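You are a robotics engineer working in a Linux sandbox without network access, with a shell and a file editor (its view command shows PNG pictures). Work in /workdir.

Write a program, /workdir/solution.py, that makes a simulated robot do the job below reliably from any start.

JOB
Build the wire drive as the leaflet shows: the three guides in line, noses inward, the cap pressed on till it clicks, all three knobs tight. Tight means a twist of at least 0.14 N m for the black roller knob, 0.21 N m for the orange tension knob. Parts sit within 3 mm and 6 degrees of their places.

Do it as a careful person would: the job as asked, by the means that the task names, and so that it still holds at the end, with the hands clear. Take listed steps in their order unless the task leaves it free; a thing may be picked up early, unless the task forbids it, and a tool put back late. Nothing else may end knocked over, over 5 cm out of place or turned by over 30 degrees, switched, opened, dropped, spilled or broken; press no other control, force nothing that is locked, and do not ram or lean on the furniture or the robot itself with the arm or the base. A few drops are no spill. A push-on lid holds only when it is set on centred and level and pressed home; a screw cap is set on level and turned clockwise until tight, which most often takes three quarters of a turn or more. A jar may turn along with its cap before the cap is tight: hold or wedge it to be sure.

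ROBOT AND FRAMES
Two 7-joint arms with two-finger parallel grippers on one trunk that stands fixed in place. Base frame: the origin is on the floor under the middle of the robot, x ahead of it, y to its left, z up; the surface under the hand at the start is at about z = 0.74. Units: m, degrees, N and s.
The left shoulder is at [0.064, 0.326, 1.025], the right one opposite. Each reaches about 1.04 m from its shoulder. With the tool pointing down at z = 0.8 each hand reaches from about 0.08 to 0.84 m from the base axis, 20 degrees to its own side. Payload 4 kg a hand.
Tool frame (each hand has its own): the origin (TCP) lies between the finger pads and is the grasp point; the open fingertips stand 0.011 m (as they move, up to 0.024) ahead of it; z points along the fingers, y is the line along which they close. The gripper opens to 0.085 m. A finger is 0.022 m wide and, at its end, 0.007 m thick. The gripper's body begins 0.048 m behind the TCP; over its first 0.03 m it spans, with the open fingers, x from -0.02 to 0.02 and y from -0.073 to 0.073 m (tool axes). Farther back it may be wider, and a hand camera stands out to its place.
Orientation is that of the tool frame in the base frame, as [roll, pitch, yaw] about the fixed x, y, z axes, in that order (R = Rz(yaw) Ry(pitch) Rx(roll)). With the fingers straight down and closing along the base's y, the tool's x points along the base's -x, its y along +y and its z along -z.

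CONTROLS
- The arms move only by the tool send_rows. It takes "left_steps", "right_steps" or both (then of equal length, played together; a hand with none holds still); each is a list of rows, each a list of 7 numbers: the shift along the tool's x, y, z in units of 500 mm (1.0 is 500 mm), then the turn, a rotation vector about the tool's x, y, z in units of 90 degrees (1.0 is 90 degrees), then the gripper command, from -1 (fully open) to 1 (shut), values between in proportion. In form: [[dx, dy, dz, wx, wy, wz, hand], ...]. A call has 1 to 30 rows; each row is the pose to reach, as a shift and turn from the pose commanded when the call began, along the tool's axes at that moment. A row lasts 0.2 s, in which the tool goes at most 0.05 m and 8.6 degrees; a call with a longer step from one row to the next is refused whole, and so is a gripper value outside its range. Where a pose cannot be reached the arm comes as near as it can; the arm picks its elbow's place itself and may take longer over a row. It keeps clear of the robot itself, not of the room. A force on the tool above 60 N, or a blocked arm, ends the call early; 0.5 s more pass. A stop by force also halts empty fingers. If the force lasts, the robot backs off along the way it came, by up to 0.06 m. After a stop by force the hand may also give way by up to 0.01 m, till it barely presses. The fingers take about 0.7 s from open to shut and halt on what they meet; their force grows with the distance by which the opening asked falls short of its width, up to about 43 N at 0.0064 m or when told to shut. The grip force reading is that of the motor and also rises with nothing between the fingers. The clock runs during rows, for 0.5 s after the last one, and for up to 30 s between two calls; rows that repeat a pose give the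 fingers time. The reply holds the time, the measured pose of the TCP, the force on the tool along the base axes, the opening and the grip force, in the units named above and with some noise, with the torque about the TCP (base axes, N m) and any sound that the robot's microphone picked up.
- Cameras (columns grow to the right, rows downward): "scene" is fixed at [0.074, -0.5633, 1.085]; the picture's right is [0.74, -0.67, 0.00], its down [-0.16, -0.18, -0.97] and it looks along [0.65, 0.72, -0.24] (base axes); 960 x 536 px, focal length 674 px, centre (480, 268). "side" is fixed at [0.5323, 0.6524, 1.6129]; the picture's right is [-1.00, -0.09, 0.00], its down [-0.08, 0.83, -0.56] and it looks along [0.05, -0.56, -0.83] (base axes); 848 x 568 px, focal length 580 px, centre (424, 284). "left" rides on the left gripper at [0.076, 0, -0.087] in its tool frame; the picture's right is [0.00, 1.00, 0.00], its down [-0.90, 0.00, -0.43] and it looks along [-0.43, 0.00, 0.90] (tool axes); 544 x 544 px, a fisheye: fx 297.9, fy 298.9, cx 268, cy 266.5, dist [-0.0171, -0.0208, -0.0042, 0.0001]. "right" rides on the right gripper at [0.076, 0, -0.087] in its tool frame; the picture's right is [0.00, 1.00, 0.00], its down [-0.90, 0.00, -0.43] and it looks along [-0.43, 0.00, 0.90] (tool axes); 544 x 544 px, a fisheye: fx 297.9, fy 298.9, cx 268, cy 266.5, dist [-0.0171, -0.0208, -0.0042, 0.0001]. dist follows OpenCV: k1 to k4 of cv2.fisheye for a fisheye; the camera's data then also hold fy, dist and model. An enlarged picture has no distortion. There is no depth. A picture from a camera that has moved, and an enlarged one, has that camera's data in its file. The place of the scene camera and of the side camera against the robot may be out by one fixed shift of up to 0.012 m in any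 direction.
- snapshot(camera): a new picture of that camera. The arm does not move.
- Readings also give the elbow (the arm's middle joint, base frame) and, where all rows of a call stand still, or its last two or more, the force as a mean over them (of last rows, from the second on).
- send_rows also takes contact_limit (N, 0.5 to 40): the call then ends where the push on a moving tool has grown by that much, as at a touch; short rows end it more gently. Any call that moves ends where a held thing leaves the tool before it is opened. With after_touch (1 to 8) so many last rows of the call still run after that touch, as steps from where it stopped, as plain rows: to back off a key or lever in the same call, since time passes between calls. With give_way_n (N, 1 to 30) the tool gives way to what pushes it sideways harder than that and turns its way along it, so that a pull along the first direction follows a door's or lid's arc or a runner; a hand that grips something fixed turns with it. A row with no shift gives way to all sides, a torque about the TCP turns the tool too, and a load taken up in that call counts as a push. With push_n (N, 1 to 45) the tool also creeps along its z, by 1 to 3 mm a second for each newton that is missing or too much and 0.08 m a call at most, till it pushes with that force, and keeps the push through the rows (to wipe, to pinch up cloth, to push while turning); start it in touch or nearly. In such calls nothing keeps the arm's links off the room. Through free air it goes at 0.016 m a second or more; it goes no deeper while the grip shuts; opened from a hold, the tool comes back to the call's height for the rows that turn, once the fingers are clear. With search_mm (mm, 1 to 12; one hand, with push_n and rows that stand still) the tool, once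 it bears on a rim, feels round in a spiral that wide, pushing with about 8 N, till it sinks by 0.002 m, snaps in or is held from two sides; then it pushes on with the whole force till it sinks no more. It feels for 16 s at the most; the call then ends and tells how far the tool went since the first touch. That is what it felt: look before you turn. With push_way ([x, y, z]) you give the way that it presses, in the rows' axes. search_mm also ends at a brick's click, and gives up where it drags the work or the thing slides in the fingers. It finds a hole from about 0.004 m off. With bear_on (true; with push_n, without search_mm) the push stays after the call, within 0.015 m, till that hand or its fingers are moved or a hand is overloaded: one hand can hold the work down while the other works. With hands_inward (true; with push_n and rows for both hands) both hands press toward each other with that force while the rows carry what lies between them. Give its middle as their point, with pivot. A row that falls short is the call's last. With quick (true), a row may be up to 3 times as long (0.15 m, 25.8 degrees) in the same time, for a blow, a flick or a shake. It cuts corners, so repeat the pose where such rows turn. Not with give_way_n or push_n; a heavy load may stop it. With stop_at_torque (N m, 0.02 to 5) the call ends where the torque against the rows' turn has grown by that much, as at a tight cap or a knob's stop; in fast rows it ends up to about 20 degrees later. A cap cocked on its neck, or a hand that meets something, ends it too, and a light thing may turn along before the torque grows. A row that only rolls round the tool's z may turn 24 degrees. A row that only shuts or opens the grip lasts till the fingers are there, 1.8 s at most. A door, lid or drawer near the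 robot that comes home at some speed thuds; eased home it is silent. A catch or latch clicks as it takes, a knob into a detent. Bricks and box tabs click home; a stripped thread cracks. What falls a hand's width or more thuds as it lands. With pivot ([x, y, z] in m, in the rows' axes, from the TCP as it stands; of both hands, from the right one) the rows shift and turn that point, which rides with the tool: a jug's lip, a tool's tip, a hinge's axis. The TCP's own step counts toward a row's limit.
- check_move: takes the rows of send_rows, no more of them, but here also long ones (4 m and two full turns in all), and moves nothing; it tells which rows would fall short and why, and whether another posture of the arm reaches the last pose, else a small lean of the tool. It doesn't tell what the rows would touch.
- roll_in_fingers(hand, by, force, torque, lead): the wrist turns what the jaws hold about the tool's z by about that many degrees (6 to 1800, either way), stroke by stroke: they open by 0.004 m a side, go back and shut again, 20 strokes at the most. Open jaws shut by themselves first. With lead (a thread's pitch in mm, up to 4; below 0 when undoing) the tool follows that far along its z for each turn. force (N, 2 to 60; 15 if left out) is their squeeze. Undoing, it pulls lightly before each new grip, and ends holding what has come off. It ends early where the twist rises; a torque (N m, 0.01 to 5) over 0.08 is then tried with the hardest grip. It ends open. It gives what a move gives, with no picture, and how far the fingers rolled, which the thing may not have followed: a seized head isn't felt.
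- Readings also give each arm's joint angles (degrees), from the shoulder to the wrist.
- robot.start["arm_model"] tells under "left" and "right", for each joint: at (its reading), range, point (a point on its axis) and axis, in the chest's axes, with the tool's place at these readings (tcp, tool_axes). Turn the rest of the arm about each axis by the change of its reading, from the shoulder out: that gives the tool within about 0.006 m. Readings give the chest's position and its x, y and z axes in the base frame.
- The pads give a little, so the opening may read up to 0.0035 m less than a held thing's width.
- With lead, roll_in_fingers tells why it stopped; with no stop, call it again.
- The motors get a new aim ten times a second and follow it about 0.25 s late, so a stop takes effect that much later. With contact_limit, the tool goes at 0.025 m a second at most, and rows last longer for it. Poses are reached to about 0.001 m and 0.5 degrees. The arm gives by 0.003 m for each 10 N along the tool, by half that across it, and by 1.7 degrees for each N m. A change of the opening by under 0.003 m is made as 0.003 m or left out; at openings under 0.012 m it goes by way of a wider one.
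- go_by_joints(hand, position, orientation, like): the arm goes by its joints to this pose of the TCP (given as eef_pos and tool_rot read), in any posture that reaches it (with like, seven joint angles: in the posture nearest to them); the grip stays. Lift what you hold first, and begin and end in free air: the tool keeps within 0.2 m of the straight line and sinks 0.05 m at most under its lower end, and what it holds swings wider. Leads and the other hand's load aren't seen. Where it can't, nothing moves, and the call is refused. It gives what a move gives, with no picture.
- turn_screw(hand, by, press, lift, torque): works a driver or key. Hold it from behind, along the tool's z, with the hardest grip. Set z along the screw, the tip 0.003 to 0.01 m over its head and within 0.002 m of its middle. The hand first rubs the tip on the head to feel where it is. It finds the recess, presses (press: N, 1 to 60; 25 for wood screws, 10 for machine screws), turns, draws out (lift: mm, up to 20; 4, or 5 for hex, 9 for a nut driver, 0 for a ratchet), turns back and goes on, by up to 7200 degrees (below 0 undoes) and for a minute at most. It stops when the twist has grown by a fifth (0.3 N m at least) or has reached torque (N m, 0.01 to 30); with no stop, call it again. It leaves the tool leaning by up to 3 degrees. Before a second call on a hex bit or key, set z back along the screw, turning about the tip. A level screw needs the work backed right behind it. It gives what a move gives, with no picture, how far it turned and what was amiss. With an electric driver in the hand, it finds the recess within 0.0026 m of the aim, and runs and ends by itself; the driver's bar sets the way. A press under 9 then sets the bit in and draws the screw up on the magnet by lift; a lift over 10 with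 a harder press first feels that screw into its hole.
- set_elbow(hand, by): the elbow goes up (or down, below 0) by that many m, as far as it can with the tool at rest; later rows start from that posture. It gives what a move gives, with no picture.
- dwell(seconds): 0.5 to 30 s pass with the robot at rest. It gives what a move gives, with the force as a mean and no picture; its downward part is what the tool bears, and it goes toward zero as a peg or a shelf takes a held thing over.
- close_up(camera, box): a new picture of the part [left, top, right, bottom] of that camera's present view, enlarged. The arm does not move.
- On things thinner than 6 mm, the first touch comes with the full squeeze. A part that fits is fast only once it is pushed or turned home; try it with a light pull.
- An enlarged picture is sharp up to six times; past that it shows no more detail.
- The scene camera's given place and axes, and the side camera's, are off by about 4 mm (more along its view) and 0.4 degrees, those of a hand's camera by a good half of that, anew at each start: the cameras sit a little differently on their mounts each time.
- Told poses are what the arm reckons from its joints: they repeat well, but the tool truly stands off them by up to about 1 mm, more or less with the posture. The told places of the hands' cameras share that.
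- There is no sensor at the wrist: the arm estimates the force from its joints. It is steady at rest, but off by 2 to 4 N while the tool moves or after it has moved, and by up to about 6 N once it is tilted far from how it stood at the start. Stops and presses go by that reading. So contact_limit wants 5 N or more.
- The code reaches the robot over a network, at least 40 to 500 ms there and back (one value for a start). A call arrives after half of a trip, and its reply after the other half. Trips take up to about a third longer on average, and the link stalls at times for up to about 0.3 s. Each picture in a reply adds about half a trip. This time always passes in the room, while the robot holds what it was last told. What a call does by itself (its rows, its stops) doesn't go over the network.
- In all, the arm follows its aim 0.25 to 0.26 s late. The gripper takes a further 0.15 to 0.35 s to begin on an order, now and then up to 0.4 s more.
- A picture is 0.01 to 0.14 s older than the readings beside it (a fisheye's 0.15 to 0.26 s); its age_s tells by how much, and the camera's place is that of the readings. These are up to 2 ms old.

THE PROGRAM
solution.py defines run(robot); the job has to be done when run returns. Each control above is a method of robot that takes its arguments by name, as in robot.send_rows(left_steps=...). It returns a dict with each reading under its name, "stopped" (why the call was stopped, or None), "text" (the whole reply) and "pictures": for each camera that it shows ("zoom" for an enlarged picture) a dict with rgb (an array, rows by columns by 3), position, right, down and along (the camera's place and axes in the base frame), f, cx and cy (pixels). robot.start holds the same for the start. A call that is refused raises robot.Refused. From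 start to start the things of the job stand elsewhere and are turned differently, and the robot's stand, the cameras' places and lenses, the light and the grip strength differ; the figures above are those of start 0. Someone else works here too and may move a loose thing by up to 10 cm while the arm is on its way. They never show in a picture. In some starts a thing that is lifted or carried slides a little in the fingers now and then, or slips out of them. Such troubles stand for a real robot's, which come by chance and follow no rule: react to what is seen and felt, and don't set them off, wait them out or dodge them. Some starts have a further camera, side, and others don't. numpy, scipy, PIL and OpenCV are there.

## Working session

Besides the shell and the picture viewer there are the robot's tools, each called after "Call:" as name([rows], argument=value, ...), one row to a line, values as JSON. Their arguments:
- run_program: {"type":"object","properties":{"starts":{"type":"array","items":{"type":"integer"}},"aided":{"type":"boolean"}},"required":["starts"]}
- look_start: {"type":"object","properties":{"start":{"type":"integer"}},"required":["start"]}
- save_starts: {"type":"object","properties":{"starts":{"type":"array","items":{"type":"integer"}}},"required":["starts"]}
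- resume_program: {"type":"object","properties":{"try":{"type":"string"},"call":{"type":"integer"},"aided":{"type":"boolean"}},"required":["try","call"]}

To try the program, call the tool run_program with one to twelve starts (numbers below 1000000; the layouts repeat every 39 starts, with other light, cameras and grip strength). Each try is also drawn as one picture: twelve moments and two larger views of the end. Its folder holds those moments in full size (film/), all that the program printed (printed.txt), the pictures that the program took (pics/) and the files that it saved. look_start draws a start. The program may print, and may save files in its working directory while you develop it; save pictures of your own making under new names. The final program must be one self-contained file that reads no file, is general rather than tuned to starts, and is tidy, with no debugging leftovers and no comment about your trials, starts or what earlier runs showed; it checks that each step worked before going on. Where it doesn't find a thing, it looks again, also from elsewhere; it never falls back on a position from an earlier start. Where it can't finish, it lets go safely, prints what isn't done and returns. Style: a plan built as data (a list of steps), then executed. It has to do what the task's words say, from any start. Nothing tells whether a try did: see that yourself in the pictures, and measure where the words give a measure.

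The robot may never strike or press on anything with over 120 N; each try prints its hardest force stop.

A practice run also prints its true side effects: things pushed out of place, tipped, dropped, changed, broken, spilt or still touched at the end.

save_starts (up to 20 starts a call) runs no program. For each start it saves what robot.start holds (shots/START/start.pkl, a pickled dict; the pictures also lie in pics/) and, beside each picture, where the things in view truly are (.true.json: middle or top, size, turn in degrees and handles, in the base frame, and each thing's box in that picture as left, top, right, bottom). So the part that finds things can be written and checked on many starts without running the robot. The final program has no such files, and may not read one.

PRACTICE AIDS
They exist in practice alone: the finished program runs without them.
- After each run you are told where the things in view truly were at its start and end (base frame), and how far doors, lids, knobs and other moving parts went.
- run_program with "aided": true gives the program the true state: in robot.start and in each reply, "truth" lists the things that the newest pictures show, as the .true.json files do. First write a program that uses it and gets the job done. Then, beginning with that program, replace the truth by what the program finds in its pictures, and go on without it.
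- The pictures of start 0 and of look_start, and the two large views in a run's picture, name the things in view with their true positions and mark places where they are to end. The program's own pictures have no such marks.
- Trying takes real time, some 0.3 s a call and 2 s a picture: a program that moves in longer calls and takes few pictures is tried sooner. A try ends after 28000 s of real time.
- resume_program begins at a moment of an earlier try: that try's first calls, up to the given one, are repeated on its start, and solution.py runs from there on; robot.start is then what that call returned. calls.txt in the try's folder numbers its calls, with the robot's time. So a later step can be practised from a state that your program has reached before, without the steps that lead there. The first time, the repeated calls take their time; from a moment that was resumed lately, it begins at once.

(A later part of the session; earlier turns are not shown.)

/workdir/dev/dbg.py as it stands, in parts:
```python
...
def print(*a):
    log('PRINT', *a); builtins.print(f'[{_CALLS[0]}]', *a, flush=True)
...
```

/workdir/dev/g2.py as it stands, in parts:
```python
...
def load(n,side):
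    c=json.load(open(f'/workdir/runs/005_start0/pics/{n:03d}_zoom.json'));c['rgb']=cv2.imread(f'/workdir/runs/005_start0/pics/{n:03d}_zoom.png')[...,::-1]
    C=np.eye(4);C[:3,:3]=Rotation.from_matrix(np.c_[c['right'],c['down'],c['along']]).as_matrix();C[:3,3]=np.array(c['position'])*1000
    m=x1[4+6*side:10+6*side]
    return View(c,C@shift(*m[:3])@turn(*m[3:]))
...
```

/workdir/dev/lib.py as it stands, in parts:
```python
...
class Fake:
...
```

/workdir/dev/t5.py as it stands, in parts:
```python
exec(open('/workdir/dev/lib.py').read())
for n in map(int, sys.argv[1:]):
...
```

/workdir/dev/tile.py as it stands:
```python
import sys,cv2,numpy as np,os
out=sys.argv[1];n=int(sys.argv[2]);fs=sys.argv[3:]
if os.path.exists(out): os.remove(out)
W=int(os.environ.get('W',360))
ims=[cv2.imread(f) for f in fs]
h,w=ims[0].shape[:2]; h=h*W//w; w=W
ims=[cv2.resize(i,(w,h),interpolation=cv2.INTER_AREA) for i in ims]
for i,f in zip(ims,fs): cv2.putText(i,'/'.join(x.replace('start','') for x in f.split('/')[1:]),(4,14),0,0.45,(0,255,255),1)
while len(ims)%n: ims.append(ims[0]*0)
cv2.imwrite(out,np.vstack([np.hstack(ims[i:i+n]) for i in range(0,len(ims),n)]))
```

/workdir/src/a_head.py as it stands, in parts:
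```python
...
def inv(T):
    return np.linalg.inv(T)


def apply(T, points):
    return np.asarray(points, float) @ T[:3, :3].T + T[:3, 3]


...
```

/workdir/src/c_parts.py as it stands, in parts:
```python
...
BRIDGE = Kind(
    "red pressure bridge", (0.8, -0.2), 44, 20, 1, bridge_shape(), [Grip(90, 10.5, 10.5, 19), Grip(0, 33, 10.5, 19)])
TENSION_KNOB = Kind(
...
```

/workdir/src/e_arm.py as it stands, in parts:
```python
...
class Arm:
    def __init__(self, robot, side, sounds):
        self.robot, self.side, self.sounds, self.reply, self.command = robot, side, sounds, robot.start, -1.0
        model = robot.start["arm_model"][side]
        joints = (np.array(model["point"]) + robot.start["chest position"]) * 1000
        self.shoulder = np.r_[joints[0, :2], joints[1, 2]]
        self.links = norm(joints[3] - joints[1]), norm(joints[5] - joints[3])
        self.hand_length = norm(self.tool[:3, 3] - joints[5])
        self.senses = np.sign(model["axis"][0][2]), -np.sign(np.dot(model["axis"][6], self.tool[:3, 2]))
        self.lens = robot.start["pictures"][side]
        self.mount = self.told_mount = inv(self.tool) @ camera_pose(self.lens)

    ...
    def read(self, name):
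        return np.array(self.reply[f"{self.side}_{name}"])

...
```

```bash
cd /workdir && cat dev/dbg.py && cat dev/lib.py && cat build.sh && cat dev/u2.py && ls runs | tail -30
```

```text
# ---- development hooks
import pickle, time, json, os, builtins
np.set_printoptions(precision=2, suppress=True, linewidth=200)
_N = [0]; _CALLS = [0]; _T = [0]; _TRUTH = [None]; _LINES = []; _JOB = [None]; _VIEWS = []
def log(*a):
    _LINES.append(f'[{_CALLS[0]} {_T[0]:.0f}s] ' + ' '.join(str(round(x, 2) if isinstance(x, float) else x) for x in a))
def print(*a):
    log('PRINT', *a); builtins.print(f'[{_CALLS[0]}]', *a, flush=True)
def _draw(v, items, tag):
    im = np.ascontiguousarray((255 * (v.picture['rgb'] / 255.) ** 0.7).astype(np.uint8))
    for shape, T, others in items:
        for u in v.edges(shape, T, others)[1]:
            cv2.circle(im, tuple(np.round(u * 16).astype(int)), 12, (255, 0, 255), -1, cv2.LINE_AA, 4)
    name = f"v{_CALLS[0]:04d}_{tag}"
    cv2.imwrite(name + '.jpg', im[..., ::-1], [cv2.IMWRITE_JPEG_QUALITY, 80])
    return name
import sys
def _who(n=2):
    return sys._getframe(n).f_code.co_name
_locate = locate
_ID = []
def locate(view, kind, guess, others, spread, swing):
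    r = _locate(view, kind, guess, others, spread, swing)
    who = _who()
    if who == 'identify':
        _ID.append((view, kind, r, others))
    else:
        log(' ', who, kind.name, float(r[1]), r[2], gap(guess, r[0]), 'depth', float(_X[0][6]), _draw(view, [(kind.shape, r[0], others)], who))
    return r
_locate_base = locate_base
def locate_base(view, guess, others, spread, swing):
    r = _locate_base(view, guess, others, spread, swing)
    log('  base', _who(), float(r[1]), gap(guess, r[0]), _draw(view, [(BASE, r[0], others)], 'base') if r[1] < 0.55 or not swing else '')
    return r
_adjust = adjust
_X = [None]
def adjust(*a):
    _X[0] = _adjust(*a); return _X[0]
_refine = refine
def refine(view, shape, T, sigma, others, *a, **k):
    r = _refine(view, shape, T, sigma, others, *a, **k)
    if _who(3) == 'check_hold':
        job = _JOB[0]
        log('  hold-fit', gap(inv(job.load.held), inv(view.tool) @ r.pose), 'depth', float(_X[0][6]), float(r.score), job.load.arm.opening, _draw(view, [(shape, r.pose, others)], 'hold'), _true_in_hand(view))
    return r
def _true_in_hand(view):
    job = _JOB[0]
    for t in _TRUTH[0] or []:
        if t['name'] == job.load.kind.name and norm(np.array(t['centre']) * 1000 - view.tool[:3, 3]) < 45:
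            return 'true', apply(inv(view.tool), np.array(t['centre']) * 1000), t['tilt']
    return ''
def _wrap(cls, name, after=None, before=None):
    f = getattr(cls, name)
    def g(self, *a, **k):
        if before: before(self, *a, **k)
        r = f(self, *a, **k)
        if after: after(self, r, *a, **k)
        return r
    g.__name__ = name
    setattr(cls, name, g)
def _ident(self, r, arm, blob):
    best = sorted(_ID, key=lambda x: -x[2][2] * (x[2][1] - 0.3))
    new = len(self.parts) > _N[0]
    log('  identify', blob.point[:2], blob.area, blob.colour, 'NEW ' + self.parts[-1].kind.name if new else 'none', [(x[1].name[-12:], round(float(x[2][1]), 2), x[2][2]) for x in best[:2]],
        _draw(best[0][0], [(best[0][1].shape, best[0][2][0], best[0][3])], 'id') if best and not new else '')
    _ID.clear()
_wrap(Job, 'identify', _ident, lambda self, *a: _N.__setitem__(0, len(self.parts)))
_wrap(Job, 'scan', lambda self, r, *a: log('SCAN', a, len(self.parts), self.complete()))
_wrap(Job, 'calibrate', lambda self, r, arm: log('CAL', arm.side, gap(arm.told_mount, arm.mount)))
_wrap(Job, 'take', lambda self, r, p, rt: log('  gripped', rt.arm.opening, rt.arm.read('finger_force'), gap(rt.hold.tool, self.load.held), _true_in_hand(rt.arm)) if False else log('  gripped', rt.arm.opening, rt.arm.read('finger_force'), gap(rt.hold.tool, self.load.held), _true_in_hand(type('V', (), dict(tool=rt.arm.tool)))),
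      lambda self, p, rt: log('TAKE', p.kind.name, p.pose[:2, 3], float(rt.cost), rt.arm.side, rt.hold.tilt, rt.hold.grip, 'rolls', float(rt.arm.wrist_roll(rt.take)), float(rt.arm.wrist_roll(rt.put))))
_wrap(Job, 'set_down', before=lambda self, t: log('SET DOWN', t[:3, 3]))
_wrap(Job, 'reach_for', lambda self, r, *a: log('REACH', a[0].kind.name, r[0].arm.side, r[0].hold.tilt, float(r[0].cost)))
_wrap(Job, 'stroke', lambda self, r, *a: log('  stroke', float(a[3]), float(a[4]), (r or '')[:20]))
_wrap(Job, 'sight_knob', lambda self, r, arm, place: log('  knob', gap(self.base @ place.seat, r)))
_wrap(Job, 'holds_fast', lambda self, r, *a: log('  holds_fast', r))
_wrap(Job, 'leeway', lambda self, r, *a: log('  leeway', r))
_wrap(Job, 'recover', before=lambda self: log('RECOVER', self.active.tool[:3, 3], self.active.opening))
def _moved(self, r, goal, pace=20.0, **k):
    if k: log('  move', k, gap(goal, self.tool), self.read('contact_force'), (r or '')[:60])
_wrap(Arm, 'move', _moved)
def _called(self, r, control, **k):
    h = self.reply.get('heard')
    if h or control != 'send_rows' or 'push_n' in k or (r and 'contact_limit' not in k):
        log('  call', control, 'heard', h, r, {a: b for a, b in self.reply.items() if a in ('fingers rolled', 'strokes')}, self.tool[:3, 3], self.read('joint angles'), self.reply['text'][-200:] if 'search_mm' in k else self.read('contact_force'))
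_wrap(Arm, 'call', _called)
_wrap(Job, '__init__', lambda self, *a: _JOB.__setitem__(0, self))
_LOST = ['', 0]
class _Spy:
    def __init__(s, r): s.r = r; s.start = r.start; s.Refused = r.Refused
    def __getattr__(s, n):
        f = getattr(s.r, n)
        def g(**k):
            out = f(**k); _CALLS[0] += 1; _T[0] = out.get('time_s', _T[0])
            if 'truth' in out: _TRUTH[0] = out.pop('truth')
            if 'left the tool' in str(out.get('stopped')) and _JOB[0].load:
                _LOST[:] = [_JOB[0].load.kind.name, 2]; log('LOST', _LOST[0], _JOB[0].load.arm.tool[:3, 3], len(k.get('left_steps') or k.get('right_steps') or []), 'base', _JOB[0].base[:2, 3])
            if n == 'snapshot' and _LOST[1] > 0:
                _LOST[1] -= 1
                log('FELL', [(t['name'], np.array(t['centre']) * 1000, t['tilt']) for t in _TRUTH[0] or [] if t['name'] == _LOST[0]])
            return out
        return g
_run = run
def run(robot):
    t = time.time()
    try:
        _run(_Spy(robot))
    finally:
        builtins.print('real', round(time.time() - t), 'cpu', round(time.process_time()))
        open('log.txt', 'w').write('\n'.join(_LINES) + '\n')
import glob, pickle, sys, time, json
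exec(''.join(open(f).read() for f in sorted(glob.glob('/workdir/src/*.py'))))
np.set_printoptions(precision=2, suppress=True, linewidth=200)
class Fake:
    def __init__(s, n): s.start = pickle.load(open(f'/workdir/shots/{n}/start.pkl', 'rb'))
TRUTH = pickle.load(open('/workdir/truth0.pkl', 'rb'))
def true_pose(t):
    c = np.array(t['centre']) * 1000; R = turn(z=t['yaw'])
    if 'base' in t['name']: return shift(c[0], c[1], 818) @ R @ shift(y=-2.4)
    off = {'blue inlet guide': (-9.6, 0), 'brass outlet guide': (-9.6, 0), 'red pressure bridge': (0, -16.5)}.get(t['name'], (0, 0))
    return shift(c[0], c[1], 740) @ R @ shift(*off)
def tile(ims, n, path, size=None):
    if size: ims = [cv2.resize(i, (size, size), interpolation=cv2.INTER_AREA) for i in ims]
    ims = list(ims)
    while len(ims) % n: ims.append(ims[0] * 0)
    cv2.imwrite(path, np.vstack([np.hstack(ims[i:i + n]) for i in range(0, len(ims), n)])[..., ::-1])
import os, re
from PIL import Image
def pic_files(run):
    calls = [l.split() for l in open(f'/workdir/runs/{run}/calls.txt')]
    nums = [int(c[0]) for c in calls if c[3] in ('snapshot', 'close_up')]
    files = sorted((f for f in os.listdir(f'/workdir/runs/{run}/pics') if f.endswith('.png') and not f.startswith('000')), key=lambda f: int(f.split('_')[0]))
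    return dict(zip(nums, files))
_M = {}
def run_view(run, call, opening=30, cal=None):
    n = int(run.split('start')[1]) % 39
    if n not in _M: _M[n] = Arm(Fake(n), 'left', [])
    f = f'/workdir/runs/{run}/pics/' + pic_files(run)[call]
    p = json.load(open(f[:-4] + '.json')); p['rgb'] = np.array(Image.open(f).convert('RGB'))
    m = _M[n].told_mount
    return View(p, camera_pose(p) @ inv(m), m if cal is None else nudged(m, cal), opening)
def overlay(v, items, gamma=0.7):
    im = np.ascontiguousarray((255 * (v.picture['rgb'] / 255.) ** gamma).astype(np.uint8))
    for shape, T, others in items:
        for u in v.edges(shape, T, others)[1]:
            cv2.circle(im, tuple(np.round(u * 16).astype(int)), 16, (255, 0, 255), -1, cv2.LINE_AA, 4)
    return im
def ray_at(v, z, px=None):
    p = v.picture; px = v.size / 2 if px is None else px
    d = v.camera[:3, :3] @ np.array([(px[0] - p['cx']) / p['f'], (px[1] - p['cy']) / p['f'], 1])
    return v.eye + d * (z - v.eye[2]) / d[2]
#!/bin/bash
cd /workdir; cat src/*.py "$@" > solution.py; python3 -m py_compile solution.py


import pickle
def run(robot):
    last = [None]
    class Spy:
        start, Refused = robot.start, robot.Refused
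        def __getattr__(s, n):
            def g(**k):
                out = getattr(robot, n)(**k)
                if 'truth' in out: last[0] = out['truth']
                return out
            return g
    job = Job(Spy())
    seed = int(abs(robot.start['left_eef_pos'][0]) * 1e4 + robot.start['pictures']['left']['rgb'].sum())
    rng = np.random.default_rng(seed)
    job.persist("survey", job.survey)
    k = {666: 0, 590: 3, 594: 5, 645: 7, 426: 9, 529: 11, 551: 13, 624: 1}
    k = k[min(k, key=lambda x: abs(x - job.base[0, 3] ) + 100 * (x == 590) * (job.base[1, 3] > 80) + 100 * (x == 594) * (job.base[1, 3] < 80))]
    for action, place in [s for s in PLAN if s[0] == 'seat'][:k]:
        job.persist(action, job.seat, place)
    rest = PLACES[k:]
    on_base = set(range(min(3, len(rest)))) if k else {0, 1}
    for i, place in enumerate(rest):
        kind = place.kind
        try:
            if i in on_base:
                spot = job.base @ shift(*(rng.uniform(-1, 1, 2) * (50, 35)), HOVER) @ turn(z=rng.uniform(0, 360)); tip = rng.uniform(0, 15)
            else:
                spot = job.free_spot(replace(kind, radius=40)) @ shift(z=rng.uniform(50, 90)); tip = rng.uniform(50, 115)
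            rs = [(p, job.route(kind, p, [spot @ turn(z=a) for a in range(0, 360, 30)])) for p in job.loose(kind)]
            part, route = min(rs, key=lambda r: r[1].cost)
            if route.arm is None: continue
            arm = route.arm
            job.take(part, route)
            job.carry(shift(z=60 * (i not in on_base)) @ route.put)
            az = np.radians(arm.azimuth(arm.tool))
            up = arm.tool
            arm.move(nudged(up, [0, 0, 0, tip * np.sin(az), -tip * np.cos(az), 0]))
            arm.fingers(OPEN); job.load = None
            arm.move(shift(z=30) @ up)
            job.scan(spot[:2, 3]) if False else arm.travel(arm.drawn_in(arm.upright([*spot[:2, 3], HIGH], 0) @ shift(x=-76), 15), 950)
            arm.snapshot()
            known = [p.pose[:2, 3] for p in job.parts] + [(job.base @ p.seat)[:2, 3] for p in job.seated]
            ts = [t for t in last[0] if t['name'] == kind.name and all(norm(np.array(t['centre'][:2]) * 1000 - q) > 11 for q in [p.pose[:2, 3] for p in job.parts if p.kind is kind] + [(job.base @ p.seat)[:2, 3] for p in job.seated if p.kind is kind])]
            if not ts: print(kind.name, 'gone'); continue
            t = min(ts, key=lambda t: norm(np.array(t['centre'][:2]) * 1000 - spot[:2, 3])); c = np.array(t['centre']) * 1000
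            base = c[2] > 800
            pts = around(job.base, 90, 0, 30) if base else around(shift(*c[:2] + rng.uniform(-10, 10, 2), TABLE), 35 + kind.radius, 0, 30)
            views = list(job.circle(job.arm_for(pts.mean(0)), pts))
            t = min([u for u in last[0] if u['name'] == kind.name] + [t], key=lambda u: norm(np.array(u['centre']) * 1000 - c))
            pickle.dump(dict(kind=kind.name, truth=t, views=[(v.picture, v.tool, job.active.mount) for v in views], pts=pts, base=job.base, seated=k,
                             parts=[(p.kind.name, p.pose) for p in job.parts]), open(f'stray_{i:02d}.pkl', 'wb'))
            print(kind.name[-11:], 'B' if base else 'T', t['tilt'], end='; ')
            if not base:
                job.bench.bare &= norm(GRID - c[:2]) > 70
        except Trouble as t:
            print(kind.name, t); job.load = None; job.free_hand()
014_start14
014_start17
014_start18
014_start19
014_start2
014_start4
014_start6
014_start8
014_start9
015_start0
015_start1
015_start11
015_start12
015_start13
015_start14
015_start15
015_start16
015_start18
015_start19
015_start2
015_start6
016_start0
017_start0
017_start1
017_start12
017_start15
017_start16
017_start19
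017_start2
017_start6
```

```bash
cd /workdir && ./build.sh dev/dbg.py && cp -r src src_v4 && echo ok
```

```text
ok
```

Call:
run_program(starts=[0,13], aided=true)

```text
start 0: the program ran to its end; ended at 1325 s after 707 calls; force stops 0; side effects: none; picture: runs/018_start0/film.png
truly, at the start (base frame, m): wire drive base middle [0.666, -0.014, 0.798], turned -94.0 degrees; brass pinion middle [0.51, 0.032, 0.745], turned -146.0 degrees; white centre guide middle [0.775, 0.318, 0.755], turned 168.0 degrees; black drive gear middle [0.541, 0.387, 0.751], turned 64.0 degrees; grooved feed roller middle [0.693, 0.194, 0.746], turned -167.0 degrees; geared pressure roller middle [0.526, -0.102, 0.751], turned 46.0 degrees; black drive gear middle [0.795, 0.182, 0.751], turned 169.0 degrees; grooved feed roller middle [0.893, 0.295, 0.746], turned 134.0 degrees; geared pressure roller middle [0.84, -0.114, 0.751], turned -112.0 degrees; blue inlet guide middle [0.501, 0.085, 0.756], turned 28.0 degrees; brass outlet guide middle [0.452, 0.139, 0.756], turned 155.0 degrees; red pressure bridge middle [0.603, 0.158, 0.75], turned 50.0 degrees; yellow shaft cap middle [0.728, 0.335, 0.748], turned -28.0 degrees; black roller knob middle [0.558, 0.271, 0.751], turned 37.0 degrees; black roller knob middle [0.695, 0.464, 0.751], turned 161.0 degrees; orange tension knob middle [0.521, -0.233, 0.757], turned -10.0 degrees
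truly, at the end (base frame, m): wire drive base middle [0.666, -0.014, 0.798], turned -94.0 degrees; brass pinion middle [0.628, -0.011, 0.823], turned -145.0 degrees; white centre guide middle [0.664, -0.014, 0.833], turned 86.0 degrees; black drive gear middle [0.647, 0.017, 0.829], turned 32.0 degrees; grooved feed roller middle [0.647, 0.017, 0.834], turned -151.0 degrees; geared pressure roller middle [0.687, 0.015, 0.829], turned 86.0 degrees; black drive gear middle [0.642, -0.043, 0.829], turned 122.0 degrees; grooved feed roller middle [0.643, -0.043, 0.834], turned 41.0 degrees; geared pressure roller middle [0.682, -0.045, 0.829], turned -13.0 degrees; blue inlet guide middle [0.668, 0.048, 0.834], turned -94.0 degrees; brass outlet guide middle [0.66, -0.076, 0.834], turned 86.0 degrees; red pressure bridge middle [0.603, 0.158, 0.75], turned 50.0 degrees; yellow shaft cap middle [0.628, -0.011, 0.837], turned -62.0 degrees; black roller knob middle [0.646, 0.017, 0.852], turned 179.0 degrees; black roller knob middle [0.642, -0.042, 0.852], turned -93.0 degrees; orange tension knob middle [0.521, -0.233, 0.757], turned -10.0 degrees
[495] seat the blue inlet guide: it is not where it was
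[581] seat the red pressure bridge: the fingers did not close on it as they should
[600] seat the red pressure bridge: the fingers did not close on it as they should
[614] seat the red pressure bridge: the fingers did not close on it as they should
[632] seat the red pressure bridge: the fingers did not close on it as they should
[652] seat the red pressure bridge: the fingers did not close on it as they should
[668] seat the red pressure bridge: the fingers did not close on it as they should
[684] seat the red pressure bridge: the fingers did not close on it as they should
[701] seat the red pressure bridge: the fingers did not close on it as they should
[701] Stopped: seat the red pressure bridge has failed too often.
[707] Not done: seat the red pressure bridge, seat the orange tension knob, screw the orange tension knob.
real 830 cpu 100

start 13: the program ran to its end; ended at 1763 s after 787 calls; force stops 0; side effects: none; picture: runs/018_start13/film.png
truly, at the start (base frame, m): wire drive base middle [0.677, -0.164, 0.798], turned 85.0 degrees; brass pinion middle [0.664, 0.327, 0.745], turned 161.0 degrees; white centre guide middle [0.628, -0.031, 0.755], turned -140.0 degrees; black drive gear middle [0.633, 0.495, 0.751], turned 67.0 degrees; grooved feed roller middle [0.782, 0.189, 0.746], turned 139.0 degrees; geared pressure roller middle [0.788, -0.16, 0.751], turned 90.0 degrees; black drive gear middle [0.741, 0.42, 0.751], turned 110.0 degrees; grooved feed roller middle [0.713, 0.12, 0.746], turned 80.0 degrees; geared pressure roller middle [0.608, -0.388, 0.751], turned -114.0 degrees; blue inlet guide middle [0.71, 0.015, 0.756], turned -162.0 degrees; brass outlet guide middle [0.494, 0.159, 0.756], turned -28.0 degrees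; red pressure bridge middle [0.509, 0.024, 0.75], turned 140.0 degrees; yellow shaft cap middle [0.679, 0.394, 0.748], turned -141.0 degrees; black roller knob middle [0.538, 0.108, 0.751], turned 25.0 degrees; black roller knob middle [0.731, 0.271, 0.751], turned 88.0 degrees; orange tension knob middle [0.518, -0.081, 0.757], turned 97.0 degrees
truly, at the end (base frame, m): wire drive base middle [0.677, -0.164, 0.798], turned 85.0 degrees; brass pinion middle [0.715, -0.167, 0.823], turned -128.0 degrees; white centre guide middle [0.679, -0.164, 0.833], turned -93.0 degrees; black drive gear middle [0.697, -0.196, 0.829], turned -50.0 degrees; grooved feed roller middle [0.701, -0.136, 0.834], turned 94.0 degrees; geared pressure roller middle [0.662, -0.133, 0.829], turned 86.0 degrees; black drive gear middle [0.701, -0.136, 0.829], turned 40.0 degrees; grooved feed roller middle [0.697, -0.196, 0.834], turned 151.0 degrees; geared pressure roller middle [0.656, -0.192, 0.829], turned -71.0 degrees; blue inlet guide middle [0.674, -0.227, 0.834], turned 85.0 degrees; brass outlet guide middle [0.684, -0.102, 0.834], turned -94.0 degrees; red pressure bridge middle [0.643, -0.161, 0.851], turned 85.0 degrees; yellow shaft cap middle [0.715, -0.167, 0.837], turned -156.0 degrees; black roller knob middle [0.696, -0.196, 0.852], turned 40.0 degrees; black roller knob middle [0.701, -0.136, 0.852], turned -140.0 degrees; orange tension knob middle [0.627, -0.16, 0.866], turned -80.0 degrees
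[201] seat the yellow shaft cap: it is not where it was
[787] The wire drive is built.
real 1116 cpu 93
```

```bash
cd /workdir && grep -v identify runs/018_start0/log.txt | sed -n '/\[48[0-9] /,/\[615 /p' | cut -c1-230; grep -n "identify.*bridge" runs/018_start0/log.txt | cut -c1-250
```

```text
[485 989s]   move {'contact_limit': 10} [ 0.36  0.19  1.93 -0.1  -0.14 -0.11] [-2.4 -3.4  4.4] 
[486 989s]   hold-fit [-0.03  0.01 -0.2  -0.01 -0.42  0.12] depth 1.43 0.61 37.2 v0486_hold ('true', array([-0.27, -0.14, 24.  ]), 0)
[486 989s]   hold-fit [-0.03  0.06 -0.15 -0.11 -0.33  0.04] depth 1.27 0.6 37.2 v0486_hold ('true', array([-0.27, -0.14, 24.  ]), 0)
[489 994s]   check_seat geared pressure roller 0.6 363 [ 0.24 -0.22 -0.    0.    0.   -0.21] depth 2.15 v0489_check_seat
[489 994s] TAKE blue inlet guide [492.83  84.55] 1.6 left 0 Grip(heading=90, width=18, low=14, high=32) rolls 58.02 -70.18
[495 1006s]   take blue inlet guide 0.02 162 [-9.07  5.9   0.   -0.   -0.   -6.92] depth -0.05 v0495_take
[495 1006s] PRINT seat the blue inlet guide: it is not where it was
[495 1006s] RECOVER [492.9  84.6 819.5] 30.4
[503 1018s] SCAN (array([492.83,  84.55]),) 3 False
[507 1021s] SCAN ((570, 190), 0) 4 True
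[507 1021s] TAKE blue inlet guide [546.98 148.48] 0.87 left 0 Grip(heading=90, width=18, low=14, high=32) rolls 51.6 -70.18
[510 1027s]   take blue inlet guide 0.85 162 [-0.42 -0.16  0.   -0.    0.   -0.39] depth -0.16 v0510_take
[512 1031s]   move {'contact_limit': 8} [-0.77  0.17 -0.21 -0.09 -0.05 -0.26] [-1.  -1.7  1. ] 
[518 1036s]   take blue inlet guide 0.72 151 [-0.24 -0.22 -0.    0.    0.    0.17] depth 1.05 v0518_take
[518 1036s]   gripped 18.1 42.7 [ 0.3   0.33  0.69 -0.4  -0.03 -0.17] ('true', array([ 9.41,  0.57, 22.82]), 0)
[522 1044s]   base sight_base 0.8 [ 0.37 -0.29  0.    0.    0.    0.51] v0522_base
[523 1044s]   hold-fit [-0.02 -0.05  0.45  0.02  1.02 -0.22] depth 1.65 0.75 18.1 v0523_hold ('true', array([ 9.15,  0.03, 22.43]), 1)
[523 1044s]   hold-fit [-0.05 -0.09  0.52 -0.24  1.36 -0.4 ] depth 2.9 0.75 18.1 v0523_hold ('true', array([ 9.15,  0.03, 22.43]), 1)
[529 1051s]   move {'contact_limit': 10} [-0.34  0.16  1.71  0.12 -0.03  0.22] [-0.7 -1.4  3.5] 
[530 1051s]   hold-fit [-0.01  0.01  0.08  0.14 -0.37 -0.52] depth 0.65 0.85 18.1 v0530_hold ('true', array([ 9.39,  0.44, 22.49]), 0)
[530 1051s]   hold-fit [-0.02 -0.07  0.13  0.28 -0.31 -0.44] depth 0.57 0.86 18.1 v0530_hold ('true', array([ 9.39,  0.44, 22.49]), 0)
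[533 1055s]   check_seat blue inlet guide 0.85 140 [-0.31 -0.1  -0.    0.   -0.    0.25] depth 0.43 v0533_check_seat
[533 1055s] TAKE brass outlet guide [460.79 139.99] 2.78 right 0 Grip(heading=90, width=18, low=14, high=32) rolls -74.85 -115.86
[539 1069s]   take brass outlet guide 0.84 147 [ 0.22 -4.61 -0.   -0.    0.    0.6 ] depth 1.3 v0539_take
[541 1073s]   move {'contact_limit': 8} [ 0.39  0.01  0.99  0.14 -0.17 -0.21] [-1.5 -1.5  1.3] 
[547 1078s]   take brass outlet guide 0.85 142 [ 0.22 -0.22 -0.   -0.    0.    0.47] depth 3.23 v0547_take
[547 1078s]   gripped 18.1 43.1 [ 0.32 -0.09  0.59 -0.03  0.04 -0.47] ('true', array([-9.67,  0.3 , 22.7 ]), 0)
[552 1085s]   base sight_base 0.72 [-0.4   0.09  0.   -0.   -0.   -0.44] v0552_base
[553 1085s]   hold-fit [-0.04 -0.02 -0.1   0.05 -0.68  0.21] depth 2.54 0.84 18.1 v0553_hold ('true', array([-9.68, -0.11, 22.68]), 0)
[553 1085s]   hold-fit [-0.04 -0.02 -0.1   0.05 -0.68  0.21] depth 2.54 0.84 18.1 v0553_hold ('true', array([-9.68, -0.11, 22.68]), 0)
[559 1092s]   move {'contact_limit': 10} [-0.07 -0.41  2.03  0.21 -0.21  0.16] [-1.9 -2.   4.1] 
[560 1092s]   hold-fit [-0.09 -0.01 -0.82  0.03 -1.44  0.23] depth 4.46 0.85 18.1 v0560_hold ('true', array([-10.19,  -0.22,  22.73]), 0)
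[560 1092s]   hold-fit [-0.09 -0.08 -0.81  0.21 -1.43  0.2 ] depth 4.36 0.84 18.1 v0560_hold ('true', array([-10.19,  -0.22,  22.73]), 0)
[563 1096s]   check_seat brass outlet guide 0.81 123 [ 0.06 -0.14  0.    0.   -0.    0.01] depth -1.1 v0563_check_seat
[566 1099s]   base sight_base 0.65 [-0.03  0.22  0.    0.    0.   -0.01] v0566_base
[566 1099s] REACH white centre guide right 0 5.5
[567 1099s]   check_seat white centre guide 0.76 123 [ 0.35  0.13 -0.    0.   -0.   -0.25] depth 0.8 v0567_check_seat
[567 1099s] TAKE red pressure bridge [616.19 151.43] 6.36 left -5 Grip(heading=0, width=33, low=10.5, high=19) rolls -21.24 -154.17
[574 1115s]   take red pressure bridge 0.86 477 [-0.16 -4.3  -0.   -0.   -0.    0.64] depth 0.26 v0574_take
[576 1120s]   move {'contact_limit': 8} [ 0.41 -0.39 -0.28 -0.17  0.27  0.09] [-1.3 -0.3  1.4] 
[581 1125s] PRINT seat the red pressure bridge: the fingers did not close on it as they should
[581 1125s] RECOVER [618.7 145.6 773.7] 35.9
[590 1136s] SCAN (array([616.19, 151.43]),) 2 True
[590 1136s] TAKE red pressure bridge [615.91 147.33] 6.86 left -5 Grip(heading=0, width=33, low=10.5, high=19) rolls -20.21 -154.17
[593 1145s]   take red pressure bridge 0.85 478 [-0.02  0.14  0.   -0.   -0.   -0.05] depth 0.02 v0593_take
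[595 1148s]   move {'contact_limit': 8} [ 0.45 -0.42  0.32 -0.19 -0.23 -0.13] [-1.  -0.5  1.8] 
[600 1154s] PRINT seat the red pressure bridge: the fingers did not close on it as they should
[600 1154s] RECOVER [617.5 145.8 774.6] 35.9
[607 1163s] SCAN (array([615.91, 147.33]),) 2 True
[607 1163s] TAKE red pressure bridge [616.33 147.73] 6.79 left -5 Grip(heading=0, width=33, low=10.5, high=19) rolls -20.09 -154.17
[610 1171s]   take red pressure bridge 0.87 477 [-0.27 -0.38  0.   -0.   -0.   -0.07] depth -0.92 v0610_take
[612 1174s]   move {'contact_limit': 8} [ 0.07 -0.11 -0.88  0.    0.    0.42] [-0.4 -0.2  0.4] 
[614 1177s] PRINT seat the red pressure bridge: the fingers did not close on it as they should
[614 1177s] RECOVER [618.5 145.3 774.7] 35.9
[622 1186s] SCAN (array([616.33, 147.73]),) 2 True
[622 1186s] TAKE red pressure bridge [615.73 147.12] 6.99 left -5 Grip(heading=0, width=33, low=10.5, high=19) rolls -20.02 -154.17
[625 1196s]   take red pressure bridge 0.86 478 [ 0.17  0.07  0.   -0.   -0.   -0.03] depth -0.89 v0625_take
[627 1199s]   move {'contact_limit': 8} [-0.07  0.45 -0.08  0.14  0.01  0.17] [ 0.1 -0.5  1. ] 
[632 1204s] PRINT seat the red pressure bridge: the fingers did not close on it as they should
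[632 1204s] RECOVER [617.8 144.7 774.9] 35.9
[642 1216s] SCAN (array([615.73, 147.12]),) 2 True
[642 1216s] TAKE red pressure bridge [615.39 146.44] 7.24 left -5 Grip(heading=0, width=33, low=10.5, high=19) rolls -19.99 -154.17
[645 1224s]   take red pressure bridge 0.86 478 [-0.06  0.19  0.   -0.   -0.   -0.05] depth -0.0 v0645_take
[647 1228s]   move {'contact_limit': 8} [-0.3   0.81 -0.48 -0.13 -0.15  0.14] [ 0.  -2.1  3.7] 
[652 1233s] PRINT seat the red pressure bridge: the fingers did not close on it as they should
[652 1233s] RECOVER [617.5 145.2 774.4] 35.9
[661 1243s] SCAN (array([615.39, 146.44]),) 2 True
[661 1243s] TAKE red pressure bridge [615.5  146.78] 7.09 left -5 Grip(heading=0, width=33, low=10.5, high=19) rolls -20.03 -154.17
[664 1252s]   take red pressure bridge 0.86 478 [ 0.17 -0.37 -0.   -0.   -0.   -0.01] depth 0.17 v0664_take
[666 1256s]   move {'contact_limit': 8} [-0.44  0.03  0.22  0.2   0.09 -0.11] [-0.3 -0.9  2. ] 
[668 1259s] PRINT seat the red pressure bridge: the fingers did not close on it as they should
[668 1259s] RECOVER [618.1 144.5 774.4] 35.9
[677 1269s] SCAN (array([615.5 , 146.78]),) 2 True
[677 1269s] TAKE red pressure bridge [615.17 146.41] 7.21 left -5 Grip(heading=0, width=33, low=10.5, high=19) rolls -19.95 -154.17
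[680 1278s]   take red pressure bridge 0.86 478 [ 0.13  0.12  0.   -0.   -0.   -0.05] depth -0.13 v0680_take
[682 1282s]   move {'contact_limit': 8} [ 1.23  0.51  0.02 -0.17  0.27  0.43] [-0.5 -1.   2.2] 
[684 1285s] PRINT seat the red pressure bridge: the fingers did not close on it as they should
[684 1285s] RECOVER [617.8 145.  775. ] 35.9
[692 1295s] SCAN (array([615.17, 146.41]),) 2 True
[692 1295s] TAKE red pressure bridge [615.32 147.15] 6.86 left -5 Grip(heading=0, width=33, low=10.5, high=19) rolls -20.02 -154.17
[695 1303s]   take red pressure bridge 0.86 477 [-0.33 -0.27  0.   -0.   -0.   -0.03] depth -0.54 v0695_take
[697 1306s]   move {'contact_limit': 8} [0.34 0.06 0.22 0.06 0.08 0.29] [-0.8 -0.6  1. ] 
[701 1311s] PRINT seat the red pressure bridge: the fingers did not close on it as they should
[701 1311s] PRINT Stopped: seat the red pressure bridge has failed too often.
[707 1325s] PRINT Not done: seat the red pressure bridge, seat the orange tension knob, screw the orange tension knob.
7:[15 20s]   identify [609.87 157.8 ] 3276.0 [ 0.9  -0.16] NEW red pressure bridge [('ssure bridge', 0.85, 491), ('centre guide', 0.0, 0)] 
266:[590 1136s]   identify [609.81 152.72] 3224.0 [ 0.98 -0.19] NEW red pressure bridge [('ssure bridge', 0.89, 427), ('centre guide', 0.0, 0)] 
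273:[607 1163s]   identify [610.05 152.88] 3252.0 [ 0.98 -0.19] NEW red pressure bridge [('ssure bridge', 0.87, 431), ('centre guide', 0.0, 0)] 
281:[622 1186s]   identify [609.78 152.83] 3236.0 [ 0.98 -0.19] NEW red pressure bridge [('ssure bridge', 0.87, 429), ('centre guide', 0.0, 0)] 
288:[642 1216s]   identify [609.53 152.4 ] 3236.0 [ 0.98 -0.19] NEW red pressure bridge [('ssure bridge', 0.87, 431), ('centre guide', 0.0, 0)] 
296:[661 1243s]   identify [609.5  152.48] 3236.0 [ 0.98 -0.19] NEW red pressure bridge [('ssure bridge', 0.86, 431), ('centre guide', 0.0, 0)] 
303:[676 1269s]   identify [609.65 152.51] 3256.0 [ 1.  -0.2] NEW red pressure bridge [('ssure bridge', 0.88, 404), ('centre guide', 0.0, 0)] 
311:[692 1295s]   identify [609.08 152.64] 3228.0 [ 0.99 -0.19] NEW red pressure bridge [('ssure bridge', 0.87, 404), ('centre guide', 0.0, 0)] 
```

```bash
cd /workdir && grep -E "stroke|knob \[|holds_fast|leeway|roll_in|REACH" runs/018_start0/log.txt | cut -c1-200 | head -90
```

```text
[14 20s]   identify [559.27 277.5 ] 460.0 [ 0.08 -0.13] NEW black roller knob [(' roller knob', 0.82, 164), ('ow shaft cap', 0.43, 92)] 
[23 38s]   identify [694.26 471.84] 704.0 [ 0.07 -0.17] NEW black roller knob [(' roller knob', 0.86, 165), (' inlet guide', 0.35, 181)] 
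[38 60s]   identify [ 520.14 -233.6 ] 916.0 [ 0.73 -0.43] NEW orange tension knob [('tension knob', 0.92, 104), (' roller knob', 0.45, 166)] 
[168 240s] REACH yellow shaft cap left 0 0.0
[309 420s] TAKE black roller knob [558.73 275.64] 0.06 left 0 Grip(heading=22.5, width=25.5, low=12, high=23) rolls -70.07 91.79
[330 446s]   leeway [-170, 60]
[339 467s] REACH black roller knob left 0 0.01
[345 538s]   call roll_in_fingers heard None None {'fingers rolled': 980.0, 'strokes': 6} [646.9  17.2 877.3] [ 19.4  60.2 -28.2  43.5  25.   80.1 158.2] [-1.  -1.2  1.1]
[350 601s]   call roll_in_fingers heard None None {'fingers rolled': 720.0, 'strokes': 5} [646.4  17.3 876.9] [ 19.   61.4 -30.4  41.7  26.8  82.1 157.9] [-0.3 -1.3  2.3]
[352 641s]   call roll_in_fingers heard None the twist at the wrist rose to the torque asked for {'fingers rolled': 270.0, 'strokes': 4} [646.1  18.  878.3] [25.2 58.  -7.4 43.6  5.6 78.6 32.1] [-0.6 
[355 643s]   knob [ 0.01  0.09 -0.54  0.    0.    2.4 ]
[355 643s]   leeway [-170, 60]
[359 650s]   stroke -132.6 -166.35 stopped in row 4 (le
[360 650s]   knob [-0.14  0.37  0.2   0.    0.    2.88]
[360 650s]   holds_fast True
[361 651s] TAKE black roller knob [694.52 469.24] 0.98 left 0 Grip(heading=22.5, width=25.5, low=12, high=23) rolls -54.19 96.29
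[384 678s]   leeway [-170, 55]
[398 710s] REACH black roller knob right 0 0.54
[404 780s]   call roll_in_fingers heard None None {'fingers rolled': 970.0, 'strokes': 6} [642.  -42.2 877.2] [  37.6   56.1   30.    51.4  -24.8   77.  -156.1] [ 0.6 -1.4  1.1]
[406 842s]   call roll_in_fingers heard None None {'fingers rolled': 720.0, 'strokes': 5} [642.1 -42.3 876.2] [  37.2   55.9   29.2   51.8  -24.6   76.5 -155.9] [ 0.6 -2.4  0.6]
[408 882s]   call roll_in_fingers heard None the twist at the wrist rose to the torque asked for {'fingers rolled': 322.0, 'strokes': 4} [642.3 -42.7 877.8] [ 30.3  55.6  11.6  48.5 -10.   77.2 -76.5]
[410 884s]   knob [ 0.01  0.11 -0.69  0.    0.    2.64]
[410 884s]   leeway [-170, 70]
[414 890s]   stroke -132.36 -166.11 stopped in row 3 (ri
[415 890s]   knob [-0.19  0.01 -0.52  0.    0.    1.31]
[415 890s]   holds_fast True
[566 1099s] REACH white centre guide right 0 5.5
```

```bash
cd /workdir && W=500 python3 dev/tile.py /tmp/a.png 3 runs/018_start0/v0574_take.jpg runs/018_start0/v0593_take.jpg $(ls runs/018_start13/v07*_hold.jpg | head -1); grep -E "bridge" runs/018_start13/log.txt | grep -v identify | cut -c1-200; grep -A6 "TAKE red" runs/018_start13/log.txt | grep gripped
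```

```text
[705 1470s] TAKE red pressure bridge [520.87  38.5 ] 0.35 right 0 Grip(heading=90, width=10.5, low=10.5, high=19) rolls -79.12 -110.55
[708 1476s]   take red pressure bridge 0.86 455 [-0.2  -2.52 -0.    0.   -0.    0.1 ] depth 0.54 v0708_take
[713 1483s]   take red pressure bridge 0.83 328 [-0.33  0.39  0.    0.    0.   -0.4 ] depth -0.08 v0713_take
[728 1503s]   check_seat red pressure bridge 0.73 407 [ 0.52 -0.14 -0.   -0.    0.    0.11] depth 0.86 v0728_check_seat
[713 1483s]   gripped 10.1 24.9 [-0.64  0.06  0.6   0.04 -0.22  0.4 ] ('true', array([-1.16, 16.68, 25.33]), 0)
```

View /tmp/a.png

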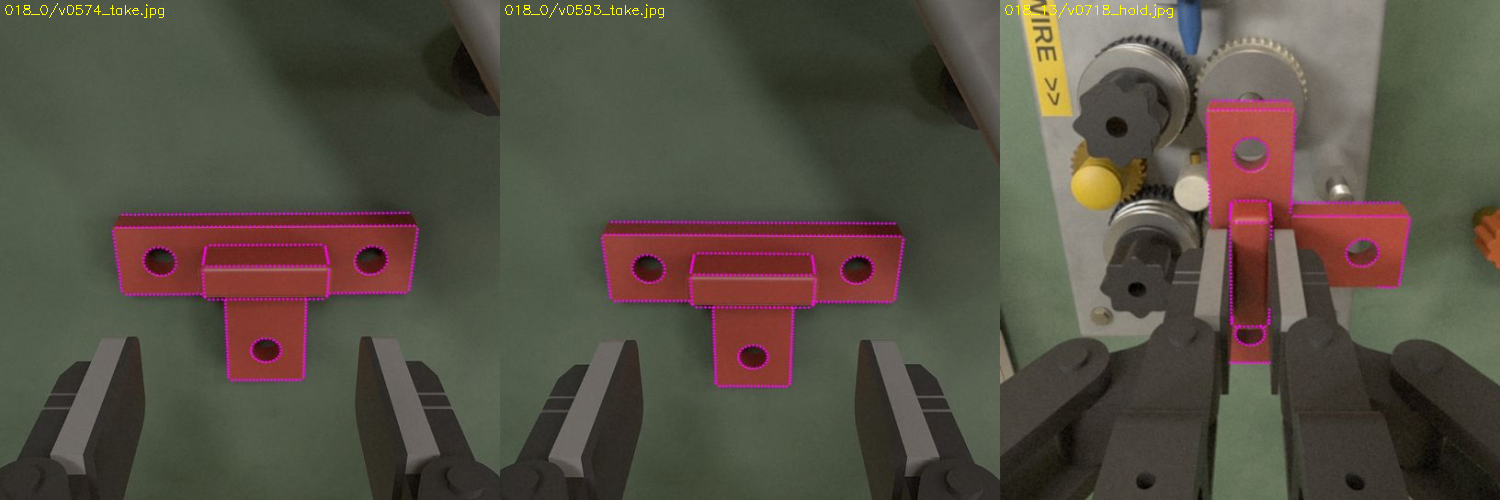

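```bash
cd /workdir && sed -i 's/Grip(0, 33, 10.5, 19)/Grip(0, 36, 10.5, 19)/' src/c_parts.py && cat > /tmp/l.py <<'E'
exec(open('/workdir/dev/lib.py').read())
for f in sorted(glob.glob('/workdir/runs/017_*/stray_*.pkl')):
    d = pickle.load(open(f,'rb')); t = d['truth']; c = np.array(t['centre'])*1000
    print(f[14:-4].replace('017_start','').replace('/stray',''), d['kind'], 'k', d['seated'], 'tilt', t['tilt'], 'z', round(c[2]-(818 if c[2]>800 else 740)), 'B' if c[2]>800 else 'T', apply(inv(d['base']), c)[:2].round(), d['views'][0][0]['rgb'].shape[0])
m = Fake(0).start['arm_model']
for s in m:
    print(s, m[s]['range'], np.round(m[s]['axis'],2).tolist(), m[s]['at'])
E
python3 /tmp/l.py
```

```text
0_00 brass pinion k 0 tilt 0 z 5 B [ 49. -21.] 544
0_01 white centre guide k 0 tilt 90 z 7 B [78. 24.] 544
0_02 yellow shaft cap k 0 tilt 88 z 9 T [  -8. -159.] 544
0_03 black drive gear k 0 tilt 0 z 11 T [ 183. -179.] 544
1_00 black drive gear k 3 tilt 128 z -726 T [-352.  -28.] 544
1_01 black drive gear k 3 tilt 90 z 20 B [21.  3.] 544
1_02 grooved feed roller k 3 tilt 138 z 17 B [-10.  31.] 544
1_03 grooved feed roller k 3 tilt 161 z 12 T [ -37. -267.] 544
12_01 geared pressure roller k 9 tilt 86 z 42 B [20.  4.] 544
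12_02 blue inlet guide k 9 tilt 90 z 9 T [  45. -223.] 544
12_03 brass outlet guide k 9 tilt 90 z 9 T [-19. 214.] 544
15_00 blue inlet guide k 11 tilt 70 z 13 T [  9. 114.] 544
15_01 brass outlet guide k 11 tilt 90 z 31 B [40. 10.] 544
15_02 red pressure bridge k 11 tilt 163 z 6 T [158. 104.] 544
15_03 orange tension knob k 11 tilt 180 z 17 T [-1. 63.] 544
16_01 orange tension knob k 13 tilt 0 z 39 B [-30.   7.] 544
19_00 white centre guide k 1 tilt 90 z 7 T [220.  24.] 544
19_01 yellow shaft cap k 1 tilt 87 z 9 T [ 49. -42.] 544
19_02 black drive gear k 1 tilt 129 z 15 B [ 5. 24.] 544
19_03 black drive gear k 1 tilt 0 z 11 T [  69. -374.] 544
19_04 grooved feed roller k 1 tilt 90 z 19 T [ -56. -403.] 544
19_05 grooved feed roller k 1 tilt 0 z 6 T [ -40. -194.] 544
19_06 black roller knob k 1 tilt 0 z 11 T [-143. -135.] 544
19_07 black roller knob k 1 tilt 0 z 11 T [-143. -135.] 544
19_08 geared pressure roller k 1 tilt 180 z 11 T [-207.   78.] 544
19_09 geared pressure roller k 1 tilt 0 z 11 T [ 243. -229.] 544
2_00 grooved feed roller k 5 tilt 180 z 6 B [75. 34.] 544
2_01 grooved feed roller k 5 tilt 163 z 11 B [-2.  2.] 544
2_02 black roller knob k 5 tilt 157 z 16 B [48.  8.] 544
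2_03 black roller knob k 5 tilt 180 z 11 T [-318.   43.] 544
2_04 geared pressure roller k 5 tilt 0 z 11 T [-253.  124.] 544
6_00 black roller knob k 7 tilt 75 z 33 B [  6. -18.] 544
6_01 black roller knob k 7 tilt 71 z 33 B [  6. -18.] 544
6_02 geared pressure roller k 7 tilt 22 z 39 B [-22.   6.] 544
left [[-175.0, 175.0], [-126.0, 126.0], [-175.0, 175.0], [2.0, 145.0], [-175.0, 175.0], [-117.0, 117.0], [-175.0, 175.0]] [[0.0, 0.0, -1.0], [0.73, -0.69, 0.0], [0.36, 0.38, 0.85], [0.48, 0.71, -0.52], [0.8, -0.6, -0.09], [0.6, 0.8, 0.0], [0.0, -0.0, -1.0]] [133.51, -31.41, 98.37, 91.06, 31.19, 84.7, 143.06]
right [[-175.0, 175.0], [-126.0, 126.0], [-175.0, 175.0], [2.0, 145.0], [-175.0, 175.0], [-117.0, 117.0], [-175.0, 175.0]] [[0.0, 0.0, 1.0], [-0.28, 0.96, 0.0], [-0.39, -0.11, -0.91], [-0.62, 0.77, 0.17], [-0.74, -0.64, 0.19], [-0.65, 0.76, 0.0], [-0.0, -0.0, 1.0]] [16.17, 23.82, -24.53, 79.31, 9.83, 78.91, 139.28]
```

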